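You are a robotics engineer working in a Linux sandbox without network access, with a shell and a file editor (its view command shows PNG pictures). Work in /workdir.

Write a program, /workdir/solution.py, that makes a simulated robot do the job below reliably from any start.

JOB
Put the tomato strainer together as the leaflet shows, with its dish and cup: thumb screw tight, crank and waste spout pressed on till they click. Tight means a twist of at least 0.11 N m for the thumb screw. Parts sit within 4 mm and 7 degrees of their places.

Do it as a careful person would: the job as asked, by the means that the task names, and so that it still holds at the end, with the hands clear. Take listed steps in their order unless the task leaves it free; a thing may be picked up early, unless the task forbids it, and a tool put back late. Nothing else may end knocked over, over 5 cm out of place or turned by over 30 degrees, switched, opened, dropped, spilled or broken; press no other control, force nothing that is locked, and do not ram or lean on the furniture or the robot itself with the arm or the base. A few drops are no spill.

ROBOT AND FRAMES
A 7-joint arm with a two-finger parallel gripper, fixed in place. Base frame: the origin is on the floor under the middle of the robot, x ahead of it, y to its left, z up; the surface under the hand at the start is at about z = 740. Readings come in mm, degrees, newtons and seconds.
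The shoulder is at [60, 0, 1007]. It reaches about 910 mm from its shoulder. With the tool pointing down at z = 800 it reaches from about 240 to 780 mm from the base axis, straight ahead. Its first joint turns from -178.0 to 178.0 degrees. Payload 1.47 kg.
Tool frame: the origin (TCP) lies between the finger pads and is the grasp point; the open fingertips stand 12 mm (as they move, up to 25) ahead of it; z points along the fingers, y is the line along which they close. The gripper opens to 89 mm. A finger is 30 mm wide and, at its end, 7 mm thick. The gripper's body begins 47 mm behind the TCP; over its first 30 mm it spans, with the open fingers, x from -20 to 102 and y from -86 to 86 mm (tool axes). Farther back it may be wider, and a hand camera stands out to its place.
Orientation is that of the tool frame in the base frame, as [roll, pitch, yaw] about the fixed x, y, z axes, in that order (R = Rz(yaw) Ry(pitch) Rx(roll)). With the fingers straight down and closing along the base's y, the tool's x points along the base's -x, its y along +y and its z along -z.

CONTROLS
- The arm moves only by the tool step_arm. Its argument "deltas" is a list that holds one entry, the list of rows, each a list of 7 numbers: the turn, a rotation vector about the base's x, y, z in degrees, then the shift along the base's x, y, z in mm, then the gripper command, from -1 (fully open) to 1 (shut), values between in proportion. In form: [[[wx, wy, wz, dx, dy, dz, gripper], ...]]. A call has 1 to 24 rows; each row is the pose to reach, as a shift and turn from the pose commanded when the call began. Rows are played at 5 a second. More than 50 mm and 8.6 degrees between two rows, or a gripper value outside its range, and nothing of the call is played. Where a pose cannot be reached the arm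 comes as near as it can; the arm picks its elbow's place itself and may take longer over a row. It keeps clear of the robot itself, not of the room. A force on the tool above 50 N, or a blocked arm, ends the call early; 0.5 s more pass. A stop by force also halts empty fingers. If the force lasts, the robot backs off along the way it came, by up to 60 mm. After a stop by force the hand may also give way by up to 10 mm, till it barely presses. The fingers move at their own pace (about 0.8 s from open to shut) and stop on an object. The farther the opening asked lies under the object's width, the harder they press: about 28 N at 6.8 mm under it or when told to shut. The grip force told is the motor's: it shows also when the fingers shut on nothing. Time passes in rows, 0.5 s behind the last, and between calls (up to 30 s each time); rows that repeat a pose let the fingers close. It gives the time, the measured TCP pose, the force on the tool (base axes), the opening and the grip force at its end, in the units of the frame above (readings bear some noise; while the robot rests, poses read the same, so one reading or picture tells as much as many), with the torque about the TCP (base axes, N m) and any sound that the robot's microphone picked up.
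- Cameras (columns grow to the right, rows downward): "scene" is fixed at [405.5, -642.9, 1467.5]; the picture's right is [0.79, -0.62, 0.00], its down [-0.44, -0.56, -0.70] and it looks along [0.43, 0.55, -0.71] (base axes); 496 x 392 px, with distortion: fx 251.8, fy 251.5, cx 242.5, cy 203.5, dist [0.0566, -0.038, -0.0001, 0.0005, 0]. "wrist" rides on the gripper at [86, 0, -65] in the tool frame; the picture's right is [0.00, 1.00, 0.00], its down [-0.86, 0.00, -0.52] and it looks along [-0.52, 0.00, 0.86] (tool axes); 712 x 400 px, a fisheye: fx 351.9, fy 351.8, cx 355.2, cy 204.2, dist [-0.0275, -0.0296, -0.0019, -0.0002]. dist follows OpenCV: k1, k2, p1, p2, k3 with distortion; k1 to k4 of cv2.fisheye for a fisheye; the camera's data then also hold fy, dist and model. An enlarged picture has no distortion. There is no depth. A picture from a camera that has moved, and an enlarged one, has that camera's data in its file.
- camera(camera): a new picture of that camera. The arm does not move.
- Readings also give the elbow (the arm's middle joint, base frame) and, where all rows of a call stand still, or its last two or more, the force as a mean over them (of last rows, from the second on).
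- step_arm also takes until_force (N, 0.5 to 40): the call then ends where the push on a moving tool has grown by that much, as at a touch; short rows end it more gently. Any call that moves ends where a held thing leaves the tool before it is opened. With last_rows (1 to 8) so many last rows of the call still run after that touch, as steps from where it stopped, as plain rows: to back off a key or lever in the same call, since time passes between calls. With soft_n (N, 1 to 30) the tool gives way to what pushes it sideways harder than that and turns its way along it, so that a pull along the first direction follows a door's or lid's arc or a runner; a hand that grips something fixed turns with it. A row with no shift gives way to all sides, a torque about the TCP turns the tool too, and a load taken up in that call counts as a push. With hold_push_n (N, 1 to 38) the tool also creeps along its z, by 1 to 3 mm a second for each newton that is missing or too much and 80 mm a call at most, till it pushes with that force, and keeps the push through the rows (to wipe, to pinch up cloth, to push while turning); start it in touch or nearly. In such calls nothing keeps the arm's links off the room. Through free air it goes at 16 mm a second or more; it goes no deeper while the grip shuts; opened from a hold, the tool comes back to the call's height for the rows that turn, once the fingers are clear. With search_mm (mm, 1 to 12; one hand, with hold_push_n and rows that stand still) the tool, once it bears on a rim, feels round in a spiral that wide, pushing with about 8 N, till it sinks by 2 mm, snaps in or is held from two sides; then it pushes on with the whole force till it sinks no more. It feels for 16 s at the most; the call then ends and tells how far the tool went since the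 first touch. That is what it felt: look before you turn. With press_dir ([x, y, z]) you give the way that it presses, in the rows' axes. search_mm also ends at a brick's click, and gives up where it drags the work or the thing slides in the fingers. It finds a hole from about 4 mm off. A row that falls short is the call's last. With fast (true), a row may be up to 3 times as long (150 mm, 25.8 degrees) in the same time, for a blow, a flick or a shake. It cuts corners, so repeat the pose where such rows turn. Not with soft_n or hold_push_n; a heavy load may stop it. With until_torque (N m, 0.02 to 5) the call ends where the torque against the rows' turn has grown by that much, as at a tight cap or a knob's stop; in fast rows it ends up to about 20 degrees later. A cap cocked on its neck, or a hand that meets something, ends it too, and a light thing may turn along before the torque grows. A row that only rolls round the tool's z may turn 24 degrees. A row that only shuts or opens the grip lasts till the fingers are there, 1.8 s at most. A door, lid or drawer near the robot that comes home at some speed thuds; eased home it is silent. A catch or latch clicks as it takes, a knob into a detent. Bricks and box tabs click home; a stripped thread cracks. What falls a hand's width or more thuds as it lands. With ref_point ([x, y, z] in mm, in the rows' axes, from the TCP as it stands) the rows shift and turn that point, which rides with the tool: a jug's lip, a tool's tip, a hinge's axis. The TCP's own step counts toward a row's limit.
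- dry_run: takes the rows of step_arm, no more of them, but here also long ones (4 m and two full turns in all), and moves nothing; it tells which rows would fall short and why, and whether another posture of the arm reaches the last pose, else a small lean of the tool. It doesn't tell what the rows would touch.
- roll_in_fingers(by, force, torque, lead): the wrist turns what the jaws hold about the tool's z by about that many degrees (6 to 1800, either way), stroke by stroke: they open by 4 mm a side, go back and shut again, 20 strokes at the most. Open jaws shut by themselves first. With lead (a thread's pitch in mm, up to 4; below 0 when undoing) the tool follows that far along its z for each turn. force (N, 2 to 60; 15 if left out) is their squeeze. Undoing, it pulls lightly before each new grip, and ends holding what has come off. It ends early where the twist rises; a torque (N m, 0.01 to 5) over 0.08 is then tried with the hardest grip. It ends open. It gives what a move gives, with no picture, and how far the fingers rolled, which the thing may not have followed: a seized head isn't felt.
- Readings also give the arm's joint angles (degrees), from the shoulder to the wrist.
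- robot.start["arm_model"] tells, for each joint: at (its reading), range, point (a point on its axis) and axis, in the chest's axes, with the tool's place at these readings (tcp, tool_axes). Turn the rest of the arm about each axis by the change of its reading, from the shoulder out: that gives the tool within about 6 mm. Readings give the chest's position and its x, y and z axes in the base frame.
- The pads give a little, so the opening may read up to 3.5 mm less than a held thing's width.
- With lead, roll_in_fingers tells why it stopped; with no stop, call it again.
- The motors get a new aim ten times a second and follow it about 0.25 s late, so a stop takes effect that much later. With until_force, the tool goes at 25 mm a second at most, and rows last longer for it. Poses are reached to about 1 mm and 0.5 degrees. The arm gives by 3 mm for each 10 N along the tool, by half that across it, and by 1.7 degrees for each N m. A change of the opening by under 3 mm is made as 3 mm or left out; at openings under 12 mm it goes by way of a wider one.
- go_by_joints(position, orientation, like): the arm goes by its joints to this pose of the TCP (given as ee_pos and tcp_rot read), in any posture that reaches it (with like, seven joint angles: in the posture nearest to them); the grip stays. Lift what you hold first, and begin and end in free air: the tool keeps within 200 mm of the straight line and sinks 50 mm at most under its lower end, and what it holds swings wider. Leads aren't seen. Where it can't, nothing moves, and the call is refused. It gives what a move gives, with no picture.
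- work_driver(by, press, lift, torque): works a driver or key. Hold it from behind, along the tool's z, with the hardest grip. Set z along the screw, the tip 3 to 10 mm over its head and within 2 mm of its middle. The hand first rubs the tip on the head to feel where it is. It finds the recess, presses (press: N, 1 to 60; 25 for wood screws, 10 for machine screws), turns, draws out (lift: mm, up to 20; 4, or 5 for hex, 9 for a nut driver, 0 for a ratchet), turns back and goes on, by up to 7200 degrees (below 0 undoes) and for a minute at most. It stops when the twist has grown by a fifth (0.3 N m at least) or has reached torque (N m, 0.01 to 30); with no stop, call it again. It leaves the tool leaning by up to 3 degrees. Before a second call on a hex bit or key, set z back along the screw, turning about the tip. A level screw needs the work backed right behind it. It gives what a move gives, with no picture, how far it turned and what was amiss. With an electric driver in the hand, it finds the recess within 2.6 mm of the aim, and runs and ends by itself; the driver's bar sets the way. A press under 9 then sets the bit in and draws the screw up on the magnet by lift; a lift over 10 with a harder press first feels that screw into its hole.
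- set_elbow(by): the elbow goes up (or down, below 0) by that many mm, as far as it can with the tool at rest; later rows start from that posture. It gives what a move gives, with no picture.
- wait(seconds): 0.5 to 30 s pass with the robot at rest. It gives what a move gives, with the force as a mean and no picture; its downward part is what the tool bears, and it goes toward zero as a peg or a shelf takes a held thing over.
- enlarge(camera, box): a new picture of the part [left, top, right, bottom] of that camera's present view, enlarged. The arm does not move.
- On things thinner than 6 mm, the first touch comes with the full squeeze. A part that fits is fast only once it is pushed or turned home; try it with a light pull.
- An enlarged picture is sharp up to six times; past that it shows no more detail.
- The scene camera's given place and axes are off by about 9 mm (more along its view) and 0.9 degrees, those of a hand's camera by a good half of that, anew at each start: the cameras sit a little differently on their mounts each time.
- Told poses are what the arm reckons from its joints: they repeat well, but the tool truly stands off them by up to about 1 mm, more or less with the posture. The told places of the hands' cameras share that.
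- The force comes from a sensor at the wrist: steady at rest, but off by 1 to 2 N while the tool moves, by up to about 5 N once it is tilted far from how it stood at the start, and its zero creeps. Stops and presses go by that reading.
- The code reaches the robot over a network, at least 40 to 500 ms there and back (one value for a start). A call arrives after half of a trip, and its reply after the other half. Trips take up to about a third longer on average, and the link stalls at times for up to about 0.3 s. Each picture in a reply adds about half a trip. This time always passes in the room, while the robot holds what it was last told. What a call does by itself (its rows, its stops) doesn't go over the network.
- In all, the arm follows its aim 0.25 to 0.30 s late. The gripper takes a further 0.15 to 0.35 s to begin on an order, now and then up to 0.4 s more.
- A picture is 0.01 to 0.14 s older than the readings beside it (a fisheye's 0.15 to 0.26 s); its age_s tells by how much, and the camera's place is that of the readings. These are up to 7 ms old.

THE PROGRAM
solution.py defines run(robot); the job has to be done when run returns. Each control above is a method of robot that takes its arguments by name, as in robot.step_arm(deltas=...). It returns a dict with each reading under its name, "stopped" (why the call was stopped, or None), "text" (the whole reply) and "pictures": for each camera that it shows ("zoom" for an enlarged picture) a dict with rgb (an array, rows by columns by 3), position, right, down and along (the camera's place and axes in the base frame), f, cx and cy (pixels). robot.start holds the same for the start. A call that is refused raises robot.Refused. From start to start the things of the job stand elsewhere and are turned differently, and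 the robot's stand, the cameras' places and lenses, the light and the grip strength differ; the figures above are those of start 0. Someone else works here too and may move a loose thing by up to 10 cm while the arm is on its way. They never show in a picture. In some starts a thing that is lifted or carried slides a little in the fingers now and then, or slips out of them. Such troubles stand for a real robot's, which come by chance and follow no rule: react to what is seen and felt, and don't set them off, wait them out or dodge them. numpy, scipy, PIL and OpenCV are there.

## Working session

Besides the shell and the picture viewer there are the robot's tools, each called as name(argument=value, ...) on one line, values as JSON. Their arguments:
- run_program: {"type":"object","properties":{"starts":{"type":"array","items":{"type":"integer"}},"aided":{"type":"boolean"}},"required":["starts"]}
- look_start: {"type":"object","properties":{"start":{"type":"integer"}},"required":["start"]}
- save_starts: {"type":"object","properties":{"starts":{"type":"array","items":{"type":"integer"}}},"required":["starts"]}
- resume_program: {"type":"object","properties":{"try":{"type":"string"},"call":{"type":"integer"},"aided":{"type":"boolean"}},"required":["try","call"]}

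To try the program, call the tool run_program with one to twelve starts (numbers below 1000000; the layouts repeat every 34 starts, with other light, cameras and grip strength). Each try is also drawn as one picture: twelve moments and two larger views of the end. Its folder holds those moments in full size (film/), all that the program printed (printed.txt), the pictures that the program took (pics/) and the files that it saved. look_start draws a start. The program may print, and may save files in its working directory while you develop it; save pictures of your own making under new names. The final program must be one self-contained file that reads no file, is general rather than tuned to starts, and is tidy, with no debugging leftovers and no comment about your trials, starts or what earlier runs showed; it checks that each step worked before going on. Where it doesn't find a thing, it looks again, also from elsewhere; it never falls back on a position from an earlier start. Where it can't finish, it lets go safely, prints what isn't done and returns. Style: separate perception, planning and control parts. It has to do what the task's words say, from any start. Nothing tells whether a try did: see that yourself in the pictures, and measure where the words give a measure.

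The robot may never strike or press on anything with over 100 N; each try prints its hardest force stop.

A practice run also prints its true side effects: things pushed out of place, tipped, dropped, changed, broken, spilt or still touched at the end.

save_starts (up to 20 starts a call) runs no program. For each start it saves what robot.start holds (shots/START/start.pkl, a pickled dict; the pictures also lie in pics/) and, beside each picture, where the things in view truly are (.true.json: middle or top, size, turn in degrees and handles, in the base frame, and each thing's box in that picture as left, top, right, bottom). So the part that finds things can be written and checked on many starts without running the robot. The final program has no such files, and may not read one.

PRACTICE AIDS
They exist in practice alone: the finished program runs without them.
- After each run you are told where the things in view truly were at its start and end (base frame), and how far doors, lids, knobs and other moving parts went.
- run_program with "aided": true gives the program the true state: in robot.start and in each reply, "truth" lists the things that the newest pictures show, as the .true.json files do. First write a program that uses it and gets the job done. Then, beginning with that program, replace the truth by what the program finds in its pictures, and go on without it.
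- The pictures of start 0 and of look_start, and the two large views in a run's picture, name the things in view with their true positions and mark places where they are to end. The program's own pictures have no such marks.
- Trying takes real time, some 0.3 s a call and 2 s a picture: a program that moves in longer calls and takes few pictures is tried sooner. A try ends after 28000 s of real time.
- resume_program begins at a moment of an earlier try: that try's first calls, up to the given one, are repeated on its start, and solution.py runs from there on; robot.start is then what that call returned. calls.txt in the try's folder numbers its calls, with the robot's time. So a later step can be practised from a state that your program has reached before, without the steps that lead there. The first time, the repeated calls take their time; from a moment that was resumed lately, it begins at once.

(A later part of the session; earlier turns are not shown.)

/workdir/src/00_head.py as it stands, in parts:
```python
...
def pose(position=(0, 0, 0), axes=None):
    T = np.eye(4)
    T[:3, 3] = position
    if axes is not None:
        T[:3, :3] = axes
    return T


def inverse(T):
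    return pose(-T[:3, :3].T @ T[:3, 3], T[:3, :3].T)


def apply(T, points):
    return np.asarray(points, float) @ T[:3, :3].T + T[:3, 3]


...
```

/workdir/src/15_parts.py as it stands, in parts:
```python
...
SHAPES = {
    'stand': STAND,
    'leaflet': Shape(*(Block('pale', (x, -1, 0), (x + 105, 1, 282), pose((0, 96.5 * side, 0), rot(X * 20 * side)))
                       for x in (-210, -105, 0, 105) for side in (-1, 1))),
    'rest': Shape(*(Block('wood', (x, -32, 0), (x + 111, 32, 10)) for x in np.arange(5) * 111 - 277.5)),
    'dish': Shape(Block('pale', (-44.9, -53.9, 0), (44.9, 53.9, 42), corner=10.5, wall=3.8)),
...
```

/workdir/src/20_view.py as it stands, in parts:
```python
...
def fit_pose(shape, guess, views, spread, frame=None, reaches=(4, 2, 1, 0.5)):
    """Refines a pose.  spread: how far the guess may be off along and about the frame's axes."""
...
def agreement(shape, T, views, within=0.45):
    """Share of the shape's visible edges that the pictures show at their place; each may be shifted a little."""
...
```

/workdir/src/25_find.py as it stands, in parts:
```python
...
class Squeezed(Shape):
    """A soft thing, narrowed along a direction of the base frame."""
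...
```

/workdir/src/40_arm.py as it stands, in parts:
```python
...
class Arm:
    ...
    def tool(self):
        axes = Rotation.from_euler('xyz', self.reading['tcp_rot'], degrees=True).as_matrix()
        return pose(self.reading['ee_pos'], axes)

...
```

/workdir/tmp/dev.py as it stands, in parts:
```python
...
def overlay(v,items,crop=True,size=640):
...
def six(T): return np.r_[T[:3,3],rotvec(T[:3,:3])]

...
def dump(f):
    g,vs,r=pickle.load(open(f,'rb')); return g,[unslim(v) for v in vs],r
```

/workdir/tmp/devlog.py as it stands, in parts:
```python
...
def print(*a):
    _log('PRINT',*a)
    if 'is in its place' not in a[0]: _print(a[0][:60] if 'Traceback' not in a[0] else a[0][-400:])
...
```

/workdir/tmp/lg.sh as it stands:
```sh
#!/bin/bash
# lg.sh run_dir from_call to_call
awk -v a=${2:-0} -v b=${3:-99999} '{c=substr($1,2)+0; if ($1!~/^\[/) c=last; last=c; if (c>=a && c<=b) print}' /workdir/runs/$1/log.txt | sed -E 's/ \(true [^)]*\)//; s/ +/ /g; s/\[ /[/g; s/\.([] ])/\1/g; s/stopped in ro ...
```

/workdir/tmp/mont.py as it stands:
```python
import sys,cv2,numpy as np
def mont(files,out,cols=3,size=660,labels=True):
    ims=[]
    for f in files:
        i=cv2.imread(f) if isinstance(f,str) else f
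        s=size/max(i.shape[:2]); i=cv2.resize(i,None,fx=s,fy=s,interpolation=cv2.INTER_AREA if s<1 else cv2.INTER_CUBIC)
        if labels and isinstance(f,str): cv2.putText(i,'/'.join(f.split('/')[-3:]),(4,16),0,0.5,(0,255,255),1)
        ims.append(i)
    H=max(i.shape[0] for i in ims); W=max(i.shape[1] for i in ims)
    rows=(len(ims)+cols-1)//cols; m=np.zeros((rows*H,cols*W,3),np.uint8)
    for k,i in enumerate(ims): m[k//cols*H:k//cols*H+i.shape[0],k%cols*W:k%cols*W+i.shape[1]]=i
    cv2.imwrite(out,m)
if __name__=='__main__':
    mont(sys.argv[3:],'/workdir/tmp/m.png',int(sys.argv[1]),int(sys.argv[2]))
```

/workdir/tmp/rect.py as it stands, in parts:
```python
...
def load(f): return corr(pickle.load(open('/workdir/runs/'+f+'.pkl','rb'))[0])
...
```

View /workdir/tmp/m.png

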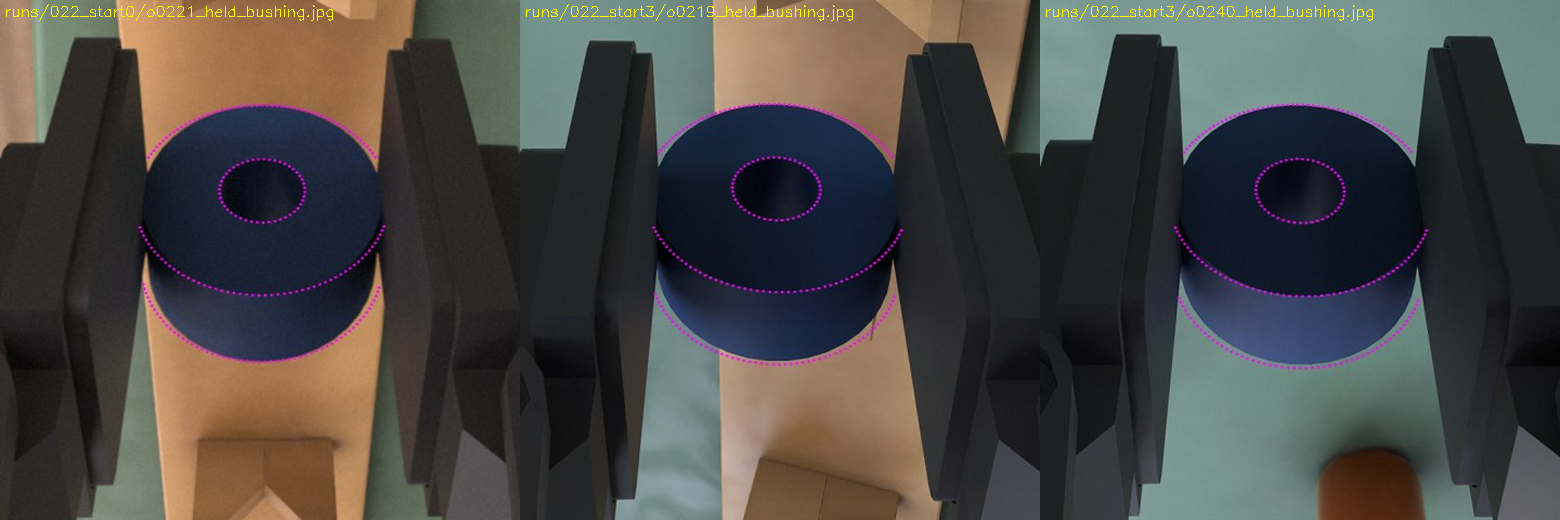

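```bash
cd /workdir; cat src/20_view.py
```

```text
# =============================================================================
# Perception: pictures, and fitting shapes to their edges
# =============================================================================

class View:
    """A picture of the hand's camera.  mount: the camera in the tool frame; covers: what may hide things."""

    def __init__(self, picture, tool, mount, covers=()):
        self.rgb = np.ascontiguousarray(picture['rgb'])
        self.camera = tool @ mount
        self.focal = np.array([picture['f'], picture.get('fy', picture['f'])])
        self.middle = np.array([picture['cx'], picture['cy']])
        self.fisheye = np.array(picture['dist']) if picture.get('model') == 'fisheye' else None
        self.tool = tool
        self.covers = list(covers)
        self.size = np.array(self.rgb.shape[1::-1])
        lab = cv2.cvtColor(self.rgb.astype(np.float32) / 255, cv2.COLOR_RGB2Lab)
        self.lab = cv2.GaussianBlur(lab * np.float32((1, 1.6, 1.6)), (0, 0), 0.7)

    @property
    def eye(self):
        return self.camera[:3, 3]

    def bend(self, angle):
        return angle * (1 + sum(k * angle ** (2 * i + 2) for i, k in enumerate(self.fisheye)))

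    def project(self, points):
        c = apply(inverse(self.camera), np.atleast_2d(points))
        if self.fisheye is None:
            scale = 1 / np.maximum(c[:, 2], 1e-3)
        else:
            r = np.maximum(np.hypot(c[:, 0], c[:, 1]), 1e-9)
            angle = np.arctan2(r, c[:, 2])
            scale = np.where(angle < 1.3, self.bend(angle), angle) / r
        return self.middle + self.focal * c[:, :2] * scale[:, None]

    def rays(self, pixels):
        xy = (np.atleast_2d(pixels) - self.middle) / self.focal
        if self.fisheye is not None:
            angles = np.linspace(0, 1.3, 200)
            r = np.maximum(np.linalg.norm(xy, axis=1), 1e-9)
            xy = xy * (np.tan(np.interp(r, self.bend(angles), angles)) / r)[:, None]
        return unit(np.column_stack([xy, np.ones(len(xy))])) @ self.camera[:3, :3].T

    def at_height(self, pixels, z):
        """Where the rays of the pixels meet the level z."""
        rays = self.rays(pixels)
        return self.eye + rays * ((z - self.eye[2]) / np.minimum(rays[:, 2], -1e-3))[:, None]

    def holds(self, pixels, margin=0):
        return np.all((pixels >= margin) & (pixels <= self.size - 1 - margin), axis=1)

    def scale_at(self, point):
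        """Pixels to the mm."""
        return self.focal[0] / norm(point - self.eye)


class Matches:
    """The picture's edges that lie nearest to a shape's, within reach (mm)."""
    FAINT, CLEAR = 0.7, 3.0

    def __init__(self, view, shape, T, reach):
        self.view = view
        scale = view.scale_at(apply(T, shape.centre))
        points, tangents = shape.edges(T, view.eye, max(7 / scale, shape.radius / 50))
        pixels = view.project(points)
        along = view.project(points + 0.1 * tangents) - pixels
        keep = view.holds(pixels, 4) & (np.linalg.norm(along, axis=1) > 0.025 * scale)
        for cover, place in view.covers:
            if cover is not shape:
                keep[keep] = ~cover.hides(place, points[keep], view.eye)
        self.points = apply(inverse(T), points[keep])
        self.count = int(keep.sum())
        along = unit(along[keep])
        self.normals = along[:, ::-1] * (-1, 1)
        self.span = max(reach * scale, 2.0)
        self.targets, self.weights = pixels[keep], np.zeros(self.count)
        if self.count:
            self.search(along)

    def search(self, along):
        step = max(self.span / 20, 0.5)
        offsets = np.arange(-int(self.span / step) - 4, int(self.span / step) + 5) * step
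        line = self.targets[:, None] + offsets[:, None] * self.normals[:, None]
        profile = np.mean([cv2.remap(self.view.lab, np.float32(line + k * along[:, None]), None, cv2.INTER_LINEAR,
                                     borderMode=cv2.BORDER_REPLICATE) for k in (-3, -1, 1, 3)], axis=0)
        slope = gaussian_filter1d(profile, 1.3, axis=1, order=1, mode='nearest')
        strength = np.linalg.norm(slope, axis=2) / min(step, 1.0)
        before, here, after = strength[:, :-2], strength[:, 1:-1], strength[:, 2:]
        peaks = (here >= before) & (here > after) & (here > self.FAINT) & (np.abs(offsets[1:-1]) <= self.span)
        score = peaks * np.sqrt(here) * np.exp(-(offsets[1:-1] / self.span) ** 2)
        pick = np.arange(self.count), score.argmax(1)
        a, b, c = before[pick], here[pick], after[pick]
        found = offsets[1:-1][pick[1]] + step * np.clip(0.5 * (c - a) / np.maximum(2 * b - a - c, 1e-6), -1, 1)
        self.targets = self.targets + found[:, None] * self.normals
        self.weights = peaks[pick] * np.minimum(b / self.CLEAR, 1.0)

    def errors(self, T):
        return ((self.view.project(apply(T, self.points)) - self.targets) * self.normals).sum(1)

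    def linearised(self, T):
        """Points, errors (pixels), the errors' gradients by the points, and robust weights."""
        points, errors = apply(T, self.points), self.errors(T)
        gradients = np.column_stack([(self.errors(shifted(T, 0.05 * axis)) - errors) / 0.05 for axis in (X, Y, Z)])
        return points, errors, gradients, self.weights / (1 + (errors / max(self.span / 5, 0.7)) ** 2) ** 1.5


def motion_columns(points, gradients, frame):
    """How errors change as the points shift along (mm) and turn about (degrees) a frame's axes."""
    turning = np.cross(points - frame[:3, 3], gradients) * np.pi / 180
    return np.hstack([gradients @ frame[:3, :3], turning @ frame[:3, :3]])


def motion(six):
    return pose(six[:3], rot(six[3:]))


EDGE_NOISE = 2.5  # pixels; generous, since the errors of neighbouring points go together


def fit_pose(shape, guess, views, spread, frame=None, reaches=(4, 2, 1, 0.5)):
    """Refines a pose.  spread: how far the guess may be off along and about the frame's axes."""
    if frame is None:
        frame = pose(apply(guess, shape.centre))
    six, T = np.zeros(6), guess
    prior = np.diag(1 / np.square(spread))
    for reach in reaches:
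        matches = [Matches(view, shape, T, reach) for view in views]
        for _ in range(4):
            H, g = prior.copy(), prior @ six
            for match in matches:
                points, errors, gradients, weights = match.linearised(T)
                J = motion_columns(points, gradients, frame @ pose(six[:3]))
                H += J.T @ (J * weights[:, None]) / EDGE_NOISE ** 2
                g += J.T @ (weights * errors) / EDGE_NOISE ** 2
            six = six - np.linalg.solve(H, g)
            T = frame @ motion(six) @ inverse(frame) @ guess
    return T


def agreement(shape, T, views, within=0.45):
    """Share of the shape's visible edges that the pictures show at their place; each may be shifted a little."""
    hits = count = 0
    for view in views:
        here = fit_pose(shape, T, [view], (0.3, 0.3, 0.3, 0.01, 0.01, 0.01), reaches=(1.2, 0.6)) if len(views) > 1 else T
        match = Matches(view, shape, here, 2 * within)
        hits += (match.weights * (np.abs(match.errors(here)) < max(match.span / 2, 1.2))).sum()
        count += match.count
    return hits / max(count, 30)


def fit_stand_and_mount(seen, mount, views):
    """Fits the stand's pose and the camera's seat on the hand to views, given where each view shows the stand."""
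    spread = [50, 50, 0.6, 0.06, 0.06, 20] + [6, 6, 6, 1, 1, 1] + [0.35, 0.35, 0.35, 0.04, 0.04, 0.04] * len(views)
    prior, state = np.diag(1 / np.square(spread)), np.zeros(len(spread))
    T = stand = pose((*seen[0][:2, 3], TABLE), rot(Z * heading(seen[0][:3, 0])))
    for first in (True, False, False):
        matches = [Matches(view, STAND, place if first else T, 0.8) for view, place in zip(views, seen)]
        for _ in range(3):
            H, g = prior.copy(), prior @ state
            for i, match in enumerate(matches):
                points, errors, gradients, weights = match.linearised(T)
                weights = match.weights if first else weights
                J = np.zeros((len(points), len(state)))
                J[:, :6] = motion_columns(points, gradients, T)
                J[:, 6:12] = J[:, 12 + 6 * i:18 + 6 * i] = -motion_columns(points, gradients, match.view.camera)
                H += J.T @ (J * weights[:, None]) / EDGE_NOISE ** 2
                g += J.T @ (weights * errors) / EDGE_NOISE ** 2
            state = state - np.linalg.solve(H, g)
            T, seat = stand @ motion(state[:6]), mount @ motion(state[6:12])
            for i, view in enumerate(views):
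                view.camera = view.tool @ seat @ motion(state[12 + 6 * i:18 + 6 * i])
    return T, seat
```

```bash
cd /workdir; cat > tmp/b1.py <<'E'
from dev import *
ims=[]
for f in ['022_start0/d0221','022_start3/d0219','022_start3/d0240']:
    held,vs,r=dump(f'/workdir/runs/{f}_held_bushing.pkl'); v=vs[0]; tool=v.tool
    print(f,'held',six(held),'gap',v.gap)
    for share in (1,0.97,v.gap/32,0.9):
        sh=Squeezed(SHAPES['bushing'],tool[:3,1],share)
        for reaches in ((1.5,1,0.7,0.5),(7,3.5,1.7,0.8,0.5)):
            g=tool@held
            T=fit_pose(sh,g,[v],(4,.5,4,2,7,2),pose(apply(g,sh.centre),tool[:3,:3]),reaches)
            print('  share %.3f'%share,reaches[0],'q %.2f'%agreement(sh,T,[v]),six(inverse(tool)@T@inverse(held)))
    sh=Squeezed(SHAPES['bushing'],tool[:3,1],v.gap/32)
    ims+=[overlay(v,[(sh,tool@held)],size=500),overlay(v,[(sh,tool@r[1])],size=500)]
h=max(i.shape[0] for i in ims); ims=[cv2.copyMakeBorder(i,0,h-i.shape[0],0,500-i.shape[1],0) for i in ims]
cv2.imwrite('/workdir/tmp/m.png',np.vstack([np.hstack(ims[0::2]),np.hstack(ims[1::2])]))
E
cd tmp; python3 b1.py
```

```text
022_start0/d0221 held [-27.53   0.02  19.77 -69.37  69.4  -69.24] gap 30.0
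  share 1.000 1.5 q 0.78 [-2.14  0.12  2.07  0.01  0.84  0.42]
  share 1.000 7 q 0.79 [-3.83  0.06  3.29  0.01  1.72 -0.01]
  share 0.970 1.5 q 0.87 [-2.39  0.06  2.2   0.04  1.05 -0.06]
  share 0.970 7 q 0.90 [-2.29  0.06  2.12  0.04  0.99 -0.07]
  share 0.938 1.5 q 0.89 [ 0.12 -0.05  0.37 -0.33 -0.1   0.03]
  share 0.938 7 q 0.89 [ 0.12 -0.06  0.37 -0.34 -0.1   0.02]
  share 0.900 1.5 q 0.76 [ 4.27  0.06 -2.6  -0.01 -2.2  -0.01]
  share 0.900 7 q 0.76 [ 4.25  0.06 -2.59 -0.08 -2.18  0.03]
022_start3/d0219 held [-28.56   0.04  22.26 -80.02  61.69 -80.24] gap 29.7
  share 1.000 1.5 q 0.94 [-1.45  0.24  1.63  0.01  0.71  0.49]
  share 1.000 7 q 0.94 [-1.61  0.23  1.75 -0.01  0.78  0.44]
  share 0.970 1.5 q 0.94 [-0.22  0.2   0.69 -0.03  0.18  0.41]
  share 0.970 7 q 0.94 [-0.22  0.2   0.69 -0.02  0.18  0.4 ]
  share 0.928 1.5 q 0.92 [ 2.94  0.28 -1.64  0.39 -1.15  0.33]
  share 0.928 7 q 0.92 [ 2.92  0.28 -1.63  0.35 -1.14  0.35]
  share 0.900 1.5 q 0.80 [ 6.17  0.07 -4.    0.23 -2.7   0.26]
  share 0.900 7 q 0.79 [ 6.19  0.03 -4.01  0.12 -2.71  0.28]
022_start3/d0240 held [-27.48  -0.16  19.52 -79.58  61.58 -79.82] gap 29.7
  share 1.000 1.5 q 0.90 [-1.39  0.42  1.1   0.01  0.83  0.61]
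  share 1.000 7 q 0.90 [-1.4   0.43  1.12  0.04  0.84  0.56]
  share 0.970 1.5 q 0.90 [-0.3   0.36  0.27 -0.01  0.37  0.21]
  share 0.970 7 q 0.90 [-0.3   0.36  0.28 -0.01  0.37  0.21]
  share 0.928 1.5 q 0.80 [ 2.67  0.28 -1.93  0.33 -0.92 -0.08]
  share 0.928 7 q 0.81 [ 2.65  0.27 -1.91  0.27 -0.9  -0.03]
  share 0.900 1.5 q 0.68 [ 4.38 -0.11 -3.15 -0.05 -1.84 -0.1 ]
  share 0.900 7 q 0.72 [ 5.75  0.16 -4.17  0.43 -2.5  -0.14]
```

View /workdir/tmp/m.png

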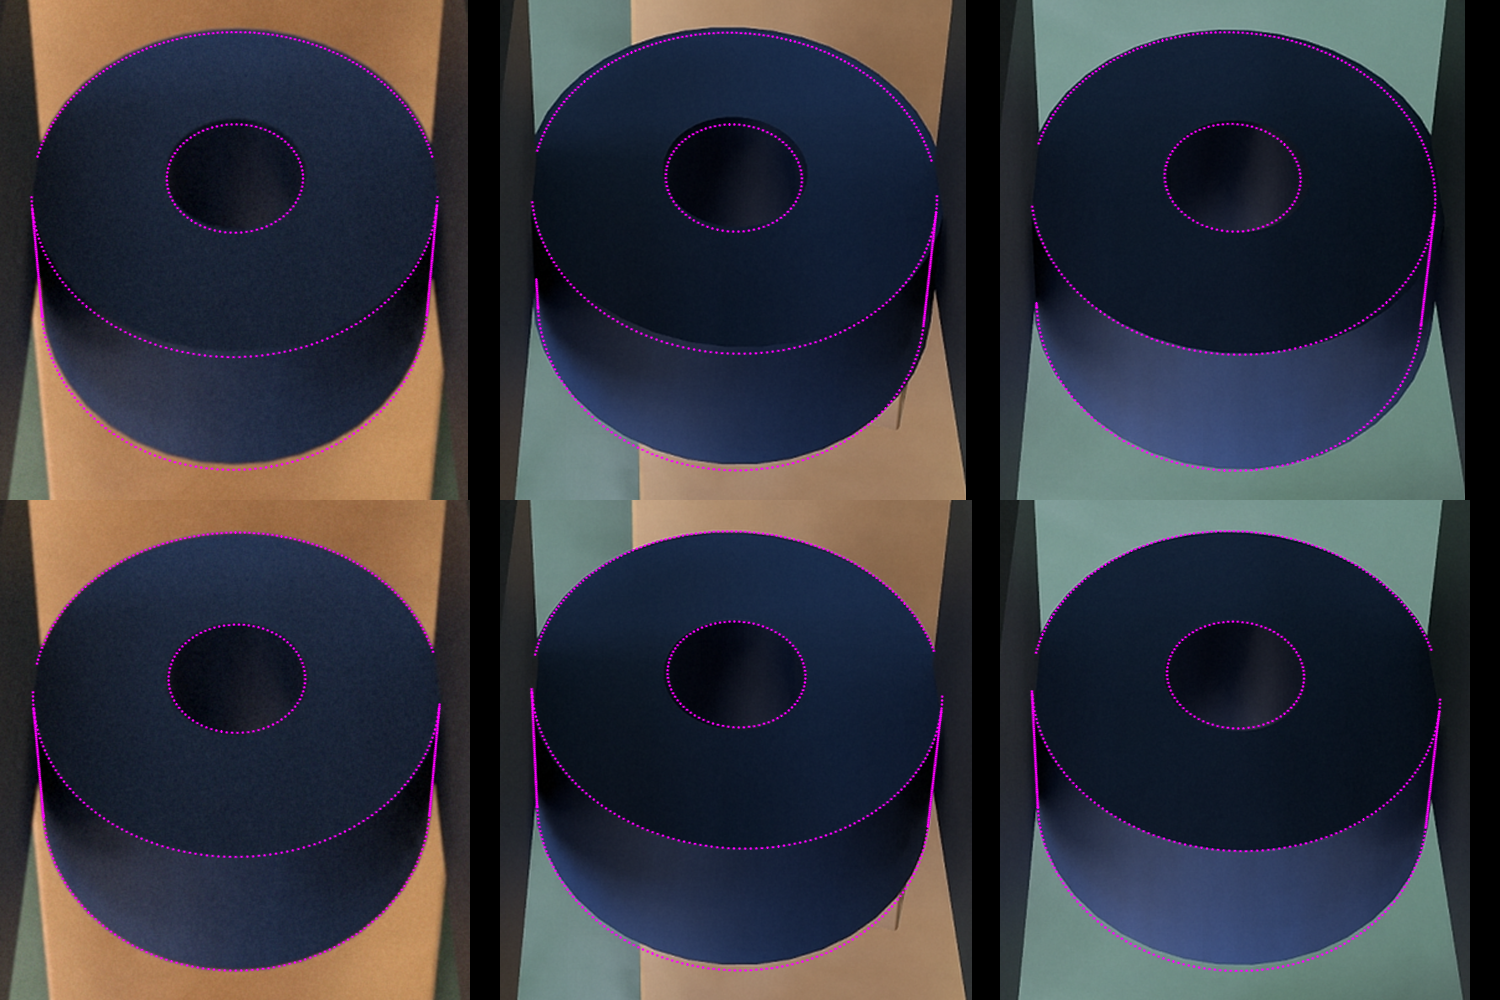

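```bash
cd /workdir; for s in 0 1 2 7; do echo == $s; W=190 tmp/lg.sh 022_start$s | awk '/STEP fit spout/{p=1} /STEP fit hopper/{p=0} p' | grep -E "seated|held|push|PRINT|heard|from here" | head -14; done; ls runs/022_start2/o*seated_s[cp]*
```

```text
== 0
[278 666s] seated screen q=0.78 offsets [1.5 0.4 0.7] in stand [51.5 -0.1 105.1] err [-0.2 -0.2 0.7]
[288 684s] held spout q=0.96 gap 35.6 change [0 0 0 0 0.2 0.1] err [-0.6 0.6 -0.5]
[293 692s] stand from here [0 0.2 -0 ]
[296 696s] held spout q=0.97 gap 35.6 change [-0.2 0 -0.9 0 0.3 0 ] err [0.1 0.6 0 ]
[297 702s] step_arm None ['heard: snap'] F [-0.6 -4.7 0 ] gap 35.6
[297 702s] push spout True short by -0.9 [670 -6 859] lean 1>90 face -90 F [-0.6 -4.7 0 ] gap 35.6 j [-4 33 4 89 -2 58 90]
[301 707s] seated spout q=0.98 offsets [-0.3 2 1 ] in stand [149.2 -0 102.4] err [-0.4 0.1 0.8]
[301 707s] PRINT The spout is in its place.
== 1
[252 603s] seated screen q=0.83 offsets [1.6 0.4 0.2] in stand [51.6 0 104.6] err [0.3 0.2 0.7]
[262 620s] held spout q=0.96 gap 35.7 change [0.4 -0 -1.9 0 -0.5 -0.2] err [-0.3 -0.6 0.4]
[267 627s] stand from here [-0.1 -0 -0.3]
[270 630s] held spout q=0.98 gap 35.7 change [-0 -0 0 -0 0 0] err [-0.3 0.1 -0.4]
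[271 636s] step_arm None ['heard: snap'] F [-0.9 -4.1 0.3] gap 35.7
[271 636s] push spout True short by -1.2 [670 -8 859] lean 0>-90 face -90 F [-0.9 -4.1 0.3] gap 35.7 j [-2 33 1 89 -2 58 91]
[275 641s] seated spout q=0.99 offsets [-0.3 2.7 1.6] in stand [149.3 -0.2 102.3] err [-0.1 -0.5 0.8]
[275 641s] PRINT The spout is in its place.
== 2
[252 634s] seated screen q=0.65 offsets [3 0.3 0.8] in stand [53 -0.3 105.2] err [0.3 -0.7 1.4]
[262 653s] held spout q=0.97 gap 36.0 change [-0.3 -0.2 -0.2 -0 0.2 0.1] err [1.2 0 1 ]
[267 661s] stand from here [0.7 0.1 0.3]
[270 664s] held spout q=0.97 gap 36.0 change [-0 -0 0 -0 0.1 0.1] err [0.4 0.6 0.1]
[271 671s] step_arm None ['heard: snap'] F [-1.4 -3.8 -0.1] gap 36.0
[271 671s] push spout True short by -2.0 [621 42 861] lean 1>90 face -90 F [-1.4 -3.8 -0.1] gap 36.0 j [2 24 2 103 -0 53 94]
[275 676s] seated spout q=1.00 offsets [-1.8 2.4 1.5] in stand [149.2 0.4 102.6] err [0.3 0.2 1.4]
[280 684s] seated spout q=0.86 offsets [-2.5 3.9 1.5] in stand [148.5 0.3 101 ] err [0.3 0.9 -0.2]
[285 691s] seated spout q=0.90 offsets [-2.4 3.6 1.7] in stand [148.6 -0.3 101.7] err [-0.2 0.7 0.3]
[285 691s] PRINT Trying again: the spout is not yet where it should be.
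[293 706s] seated screen q=0.69 offsets [2.6 1.1 2 ] in stand [52.6 0.1 105.6] err [0.2 -1.3 1.4]
[302 723s] held spout q=0.98 gap 36.0 change [0.5 -0.2 -0.1 -0 0.1 0.2] err [0.6 0 0.9]
[303 725s] step_arm None ['heard: pop'] F [-0.4 -0.1 0.6] gap 35.6
[307 729s] stand from here [0.7 0.2 0.3]
== 7
[295 738s] seated screen q=0.80 offsets [1.5 0.7 0.5] in stand [51.5 -0.3 104.2] err [0.2 -0.1 0.6]
[305 758s] held spout q=0.95 gap 35.7 change [0 -0 0.2 -0 0.2 -0 ] err [0 -0.1 0.3]
[310 765s] stand from here [0.2 0.2 -0.4]
[313 769s] held spout q=0.93 gap 35.7 change [0 -0 0 0 0.1 0 ] err [0.5 -0.1 0.3]
[314 776s] step_arm None ['heard: snap'] F [-1.5 -4 -0.3] gap 35.7
[314 776s] push spout True short by -1.3 [671 -58 861] lean 0>91 face -90 F [-1.5 -4 -0.3] gap 35.7 j [-1 34 -6 88 4 58 82]
[318 781s] seated spout q=0.98 offsets [-0.5 2.5 1.5] in stand [149 1 102.2] err [0.2 -0.5 0.1]
[318 781s] PRINT The spout is in its place.
runs/022_start2/o0138_seated_screen.jpg
runs/022_start2/o0167_seated_screw.jpg
runs/022_start2/o0187_seated_screw.jpg
runs/022_start2/o0252_seated_screen.jpg
runs/022_start2/o0275_seated_spout.jpg
runs/022_start2/o0280_seated_spout.jpg
runs/022_start2/o0285_seated_spout.jpg
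runs/022_start2/o0293_seated_screen.jpg
runs/022_start2/o0315_seated_spout.jpg
```

```bash
cd /workdir; ls shots/0 shots/0/pics start0/pics; python3 - <<'E'
import json,glob
for f in glob.glob('shots/0/**/*.true.json',recursive=True):
    d=json.load(open(f)); print(f, type(d))
    L=d if isinstance(d,list) else d.get('things',d)
    for t in L: print('  ',{k:v for k,v in t.items() if k!='box'})
    if isinstance(d,dict): print({k:v for k,v in d.items() if k!='things'})
    break
E
ls runs/022_start0 | grep -v -E '^[ods][0-9]{4}'
```

```text
shots/0:
pics
start.pkl

shots/0/pics:
000_scene.json
000_scene.png
000_scene.true.json
000_wrist.json
000_wrist.png
000_wrist.true.json

start0/pics:
000_scene.json
000_scene.png
000_wrist.json
000_wrist.png
shots/0/pics/000_wrist.true.json <class 'dict'>
   {'name': 'pulp dish', 'centre': [632.0, -317.0, 761.0], 'size': [90.0, 108.0, 42.0], 'yaw': -166.0, 'tilt': 0, 'foot_top_z': [740.0, 782.0]}
   {'name': 'skins cup', 'centre': [684.0, -179.0, 766.0], 'size': [56.0, 55.0, 52.0], 'yaw': 142.0, 'tilt': 0, 'foot_top_z': [740.0, 792.0]}
   {'name': 'strainer auger', 'centre': [466.0, 24.0, 787.0], 'size': [38.0, 38.0, 227.0], 'yaw': -84.0, 'tilt': 90, 'foot_top_z': [768.0, 806.0]}
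   {'name': 'strainer screen', 'centre': [488.0, -188.0, 786.0], 'size': [50.0, 50.0, 110.0], 'yaw': -84.0, 'tilt': 90, 'foot_top_z': [761.0, 811.0]}
   {'name': 'shaft bushing', 'centre': [451.0, 181.0, 786.0], 'size': [32.0, 32.0, 21.0], 'yaw': -84.0, 'tilt': 90, 'foot_top_z': [770.0, 802.0]}
   {'name': 'strainer hopper', 'centre': [690.0, 402.0, 784.0], 'size': [117.0, 117.0, 88.0], 'yaw': 4.0, 'tilt': 0, 'foot_top_z': [740.0, 828.0]}
   {'name': 'strainer plunger', 'centre': [647.0, 278.0, 804.0], 'size': [39.0, 39.0, 129.0], 'yaw': 173.0, 'tilt': 0, 'foot_top_z': [740.0, 869.0]}
   {'name': 'thumb screw', 'centre': [529.0, 583.0, 752.0], 'size': [25.0, 25.0, 38.0], 'yaw': -28.0, 'tilt': 90, 'foot_top_z': [740.0, 765.0]}
   {'name': 'strainer crank', 'centre': [482.0, 343.0, 751.0], 'size': [90.0, 22.0, 72.0], 'yaw': -173.0, 'tilt': 90, 'foot_top_z': [740.0, 762.0]}
   {'name': 'waste spout', 'centre': [500.0, -313.0, 786.0], 'size': [36.0, 36.0, 50.0], 'yaw': -111.0, 'tilt': 90, 'foot_top_z': [768.0, 804.0]}
   {'name': 'drying rest', 'centre': [476.0, -72.0, 763.0], 'size': [555.0, 64.0, 46.0], 'yaw': -84.0, 'tilt': 0, 'foot_top_z': [740.0, 786.0]}
{'time_s': 0.0}
calls.txt
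film
film.png
log.txt
pics
printed.txt
solution.py
```

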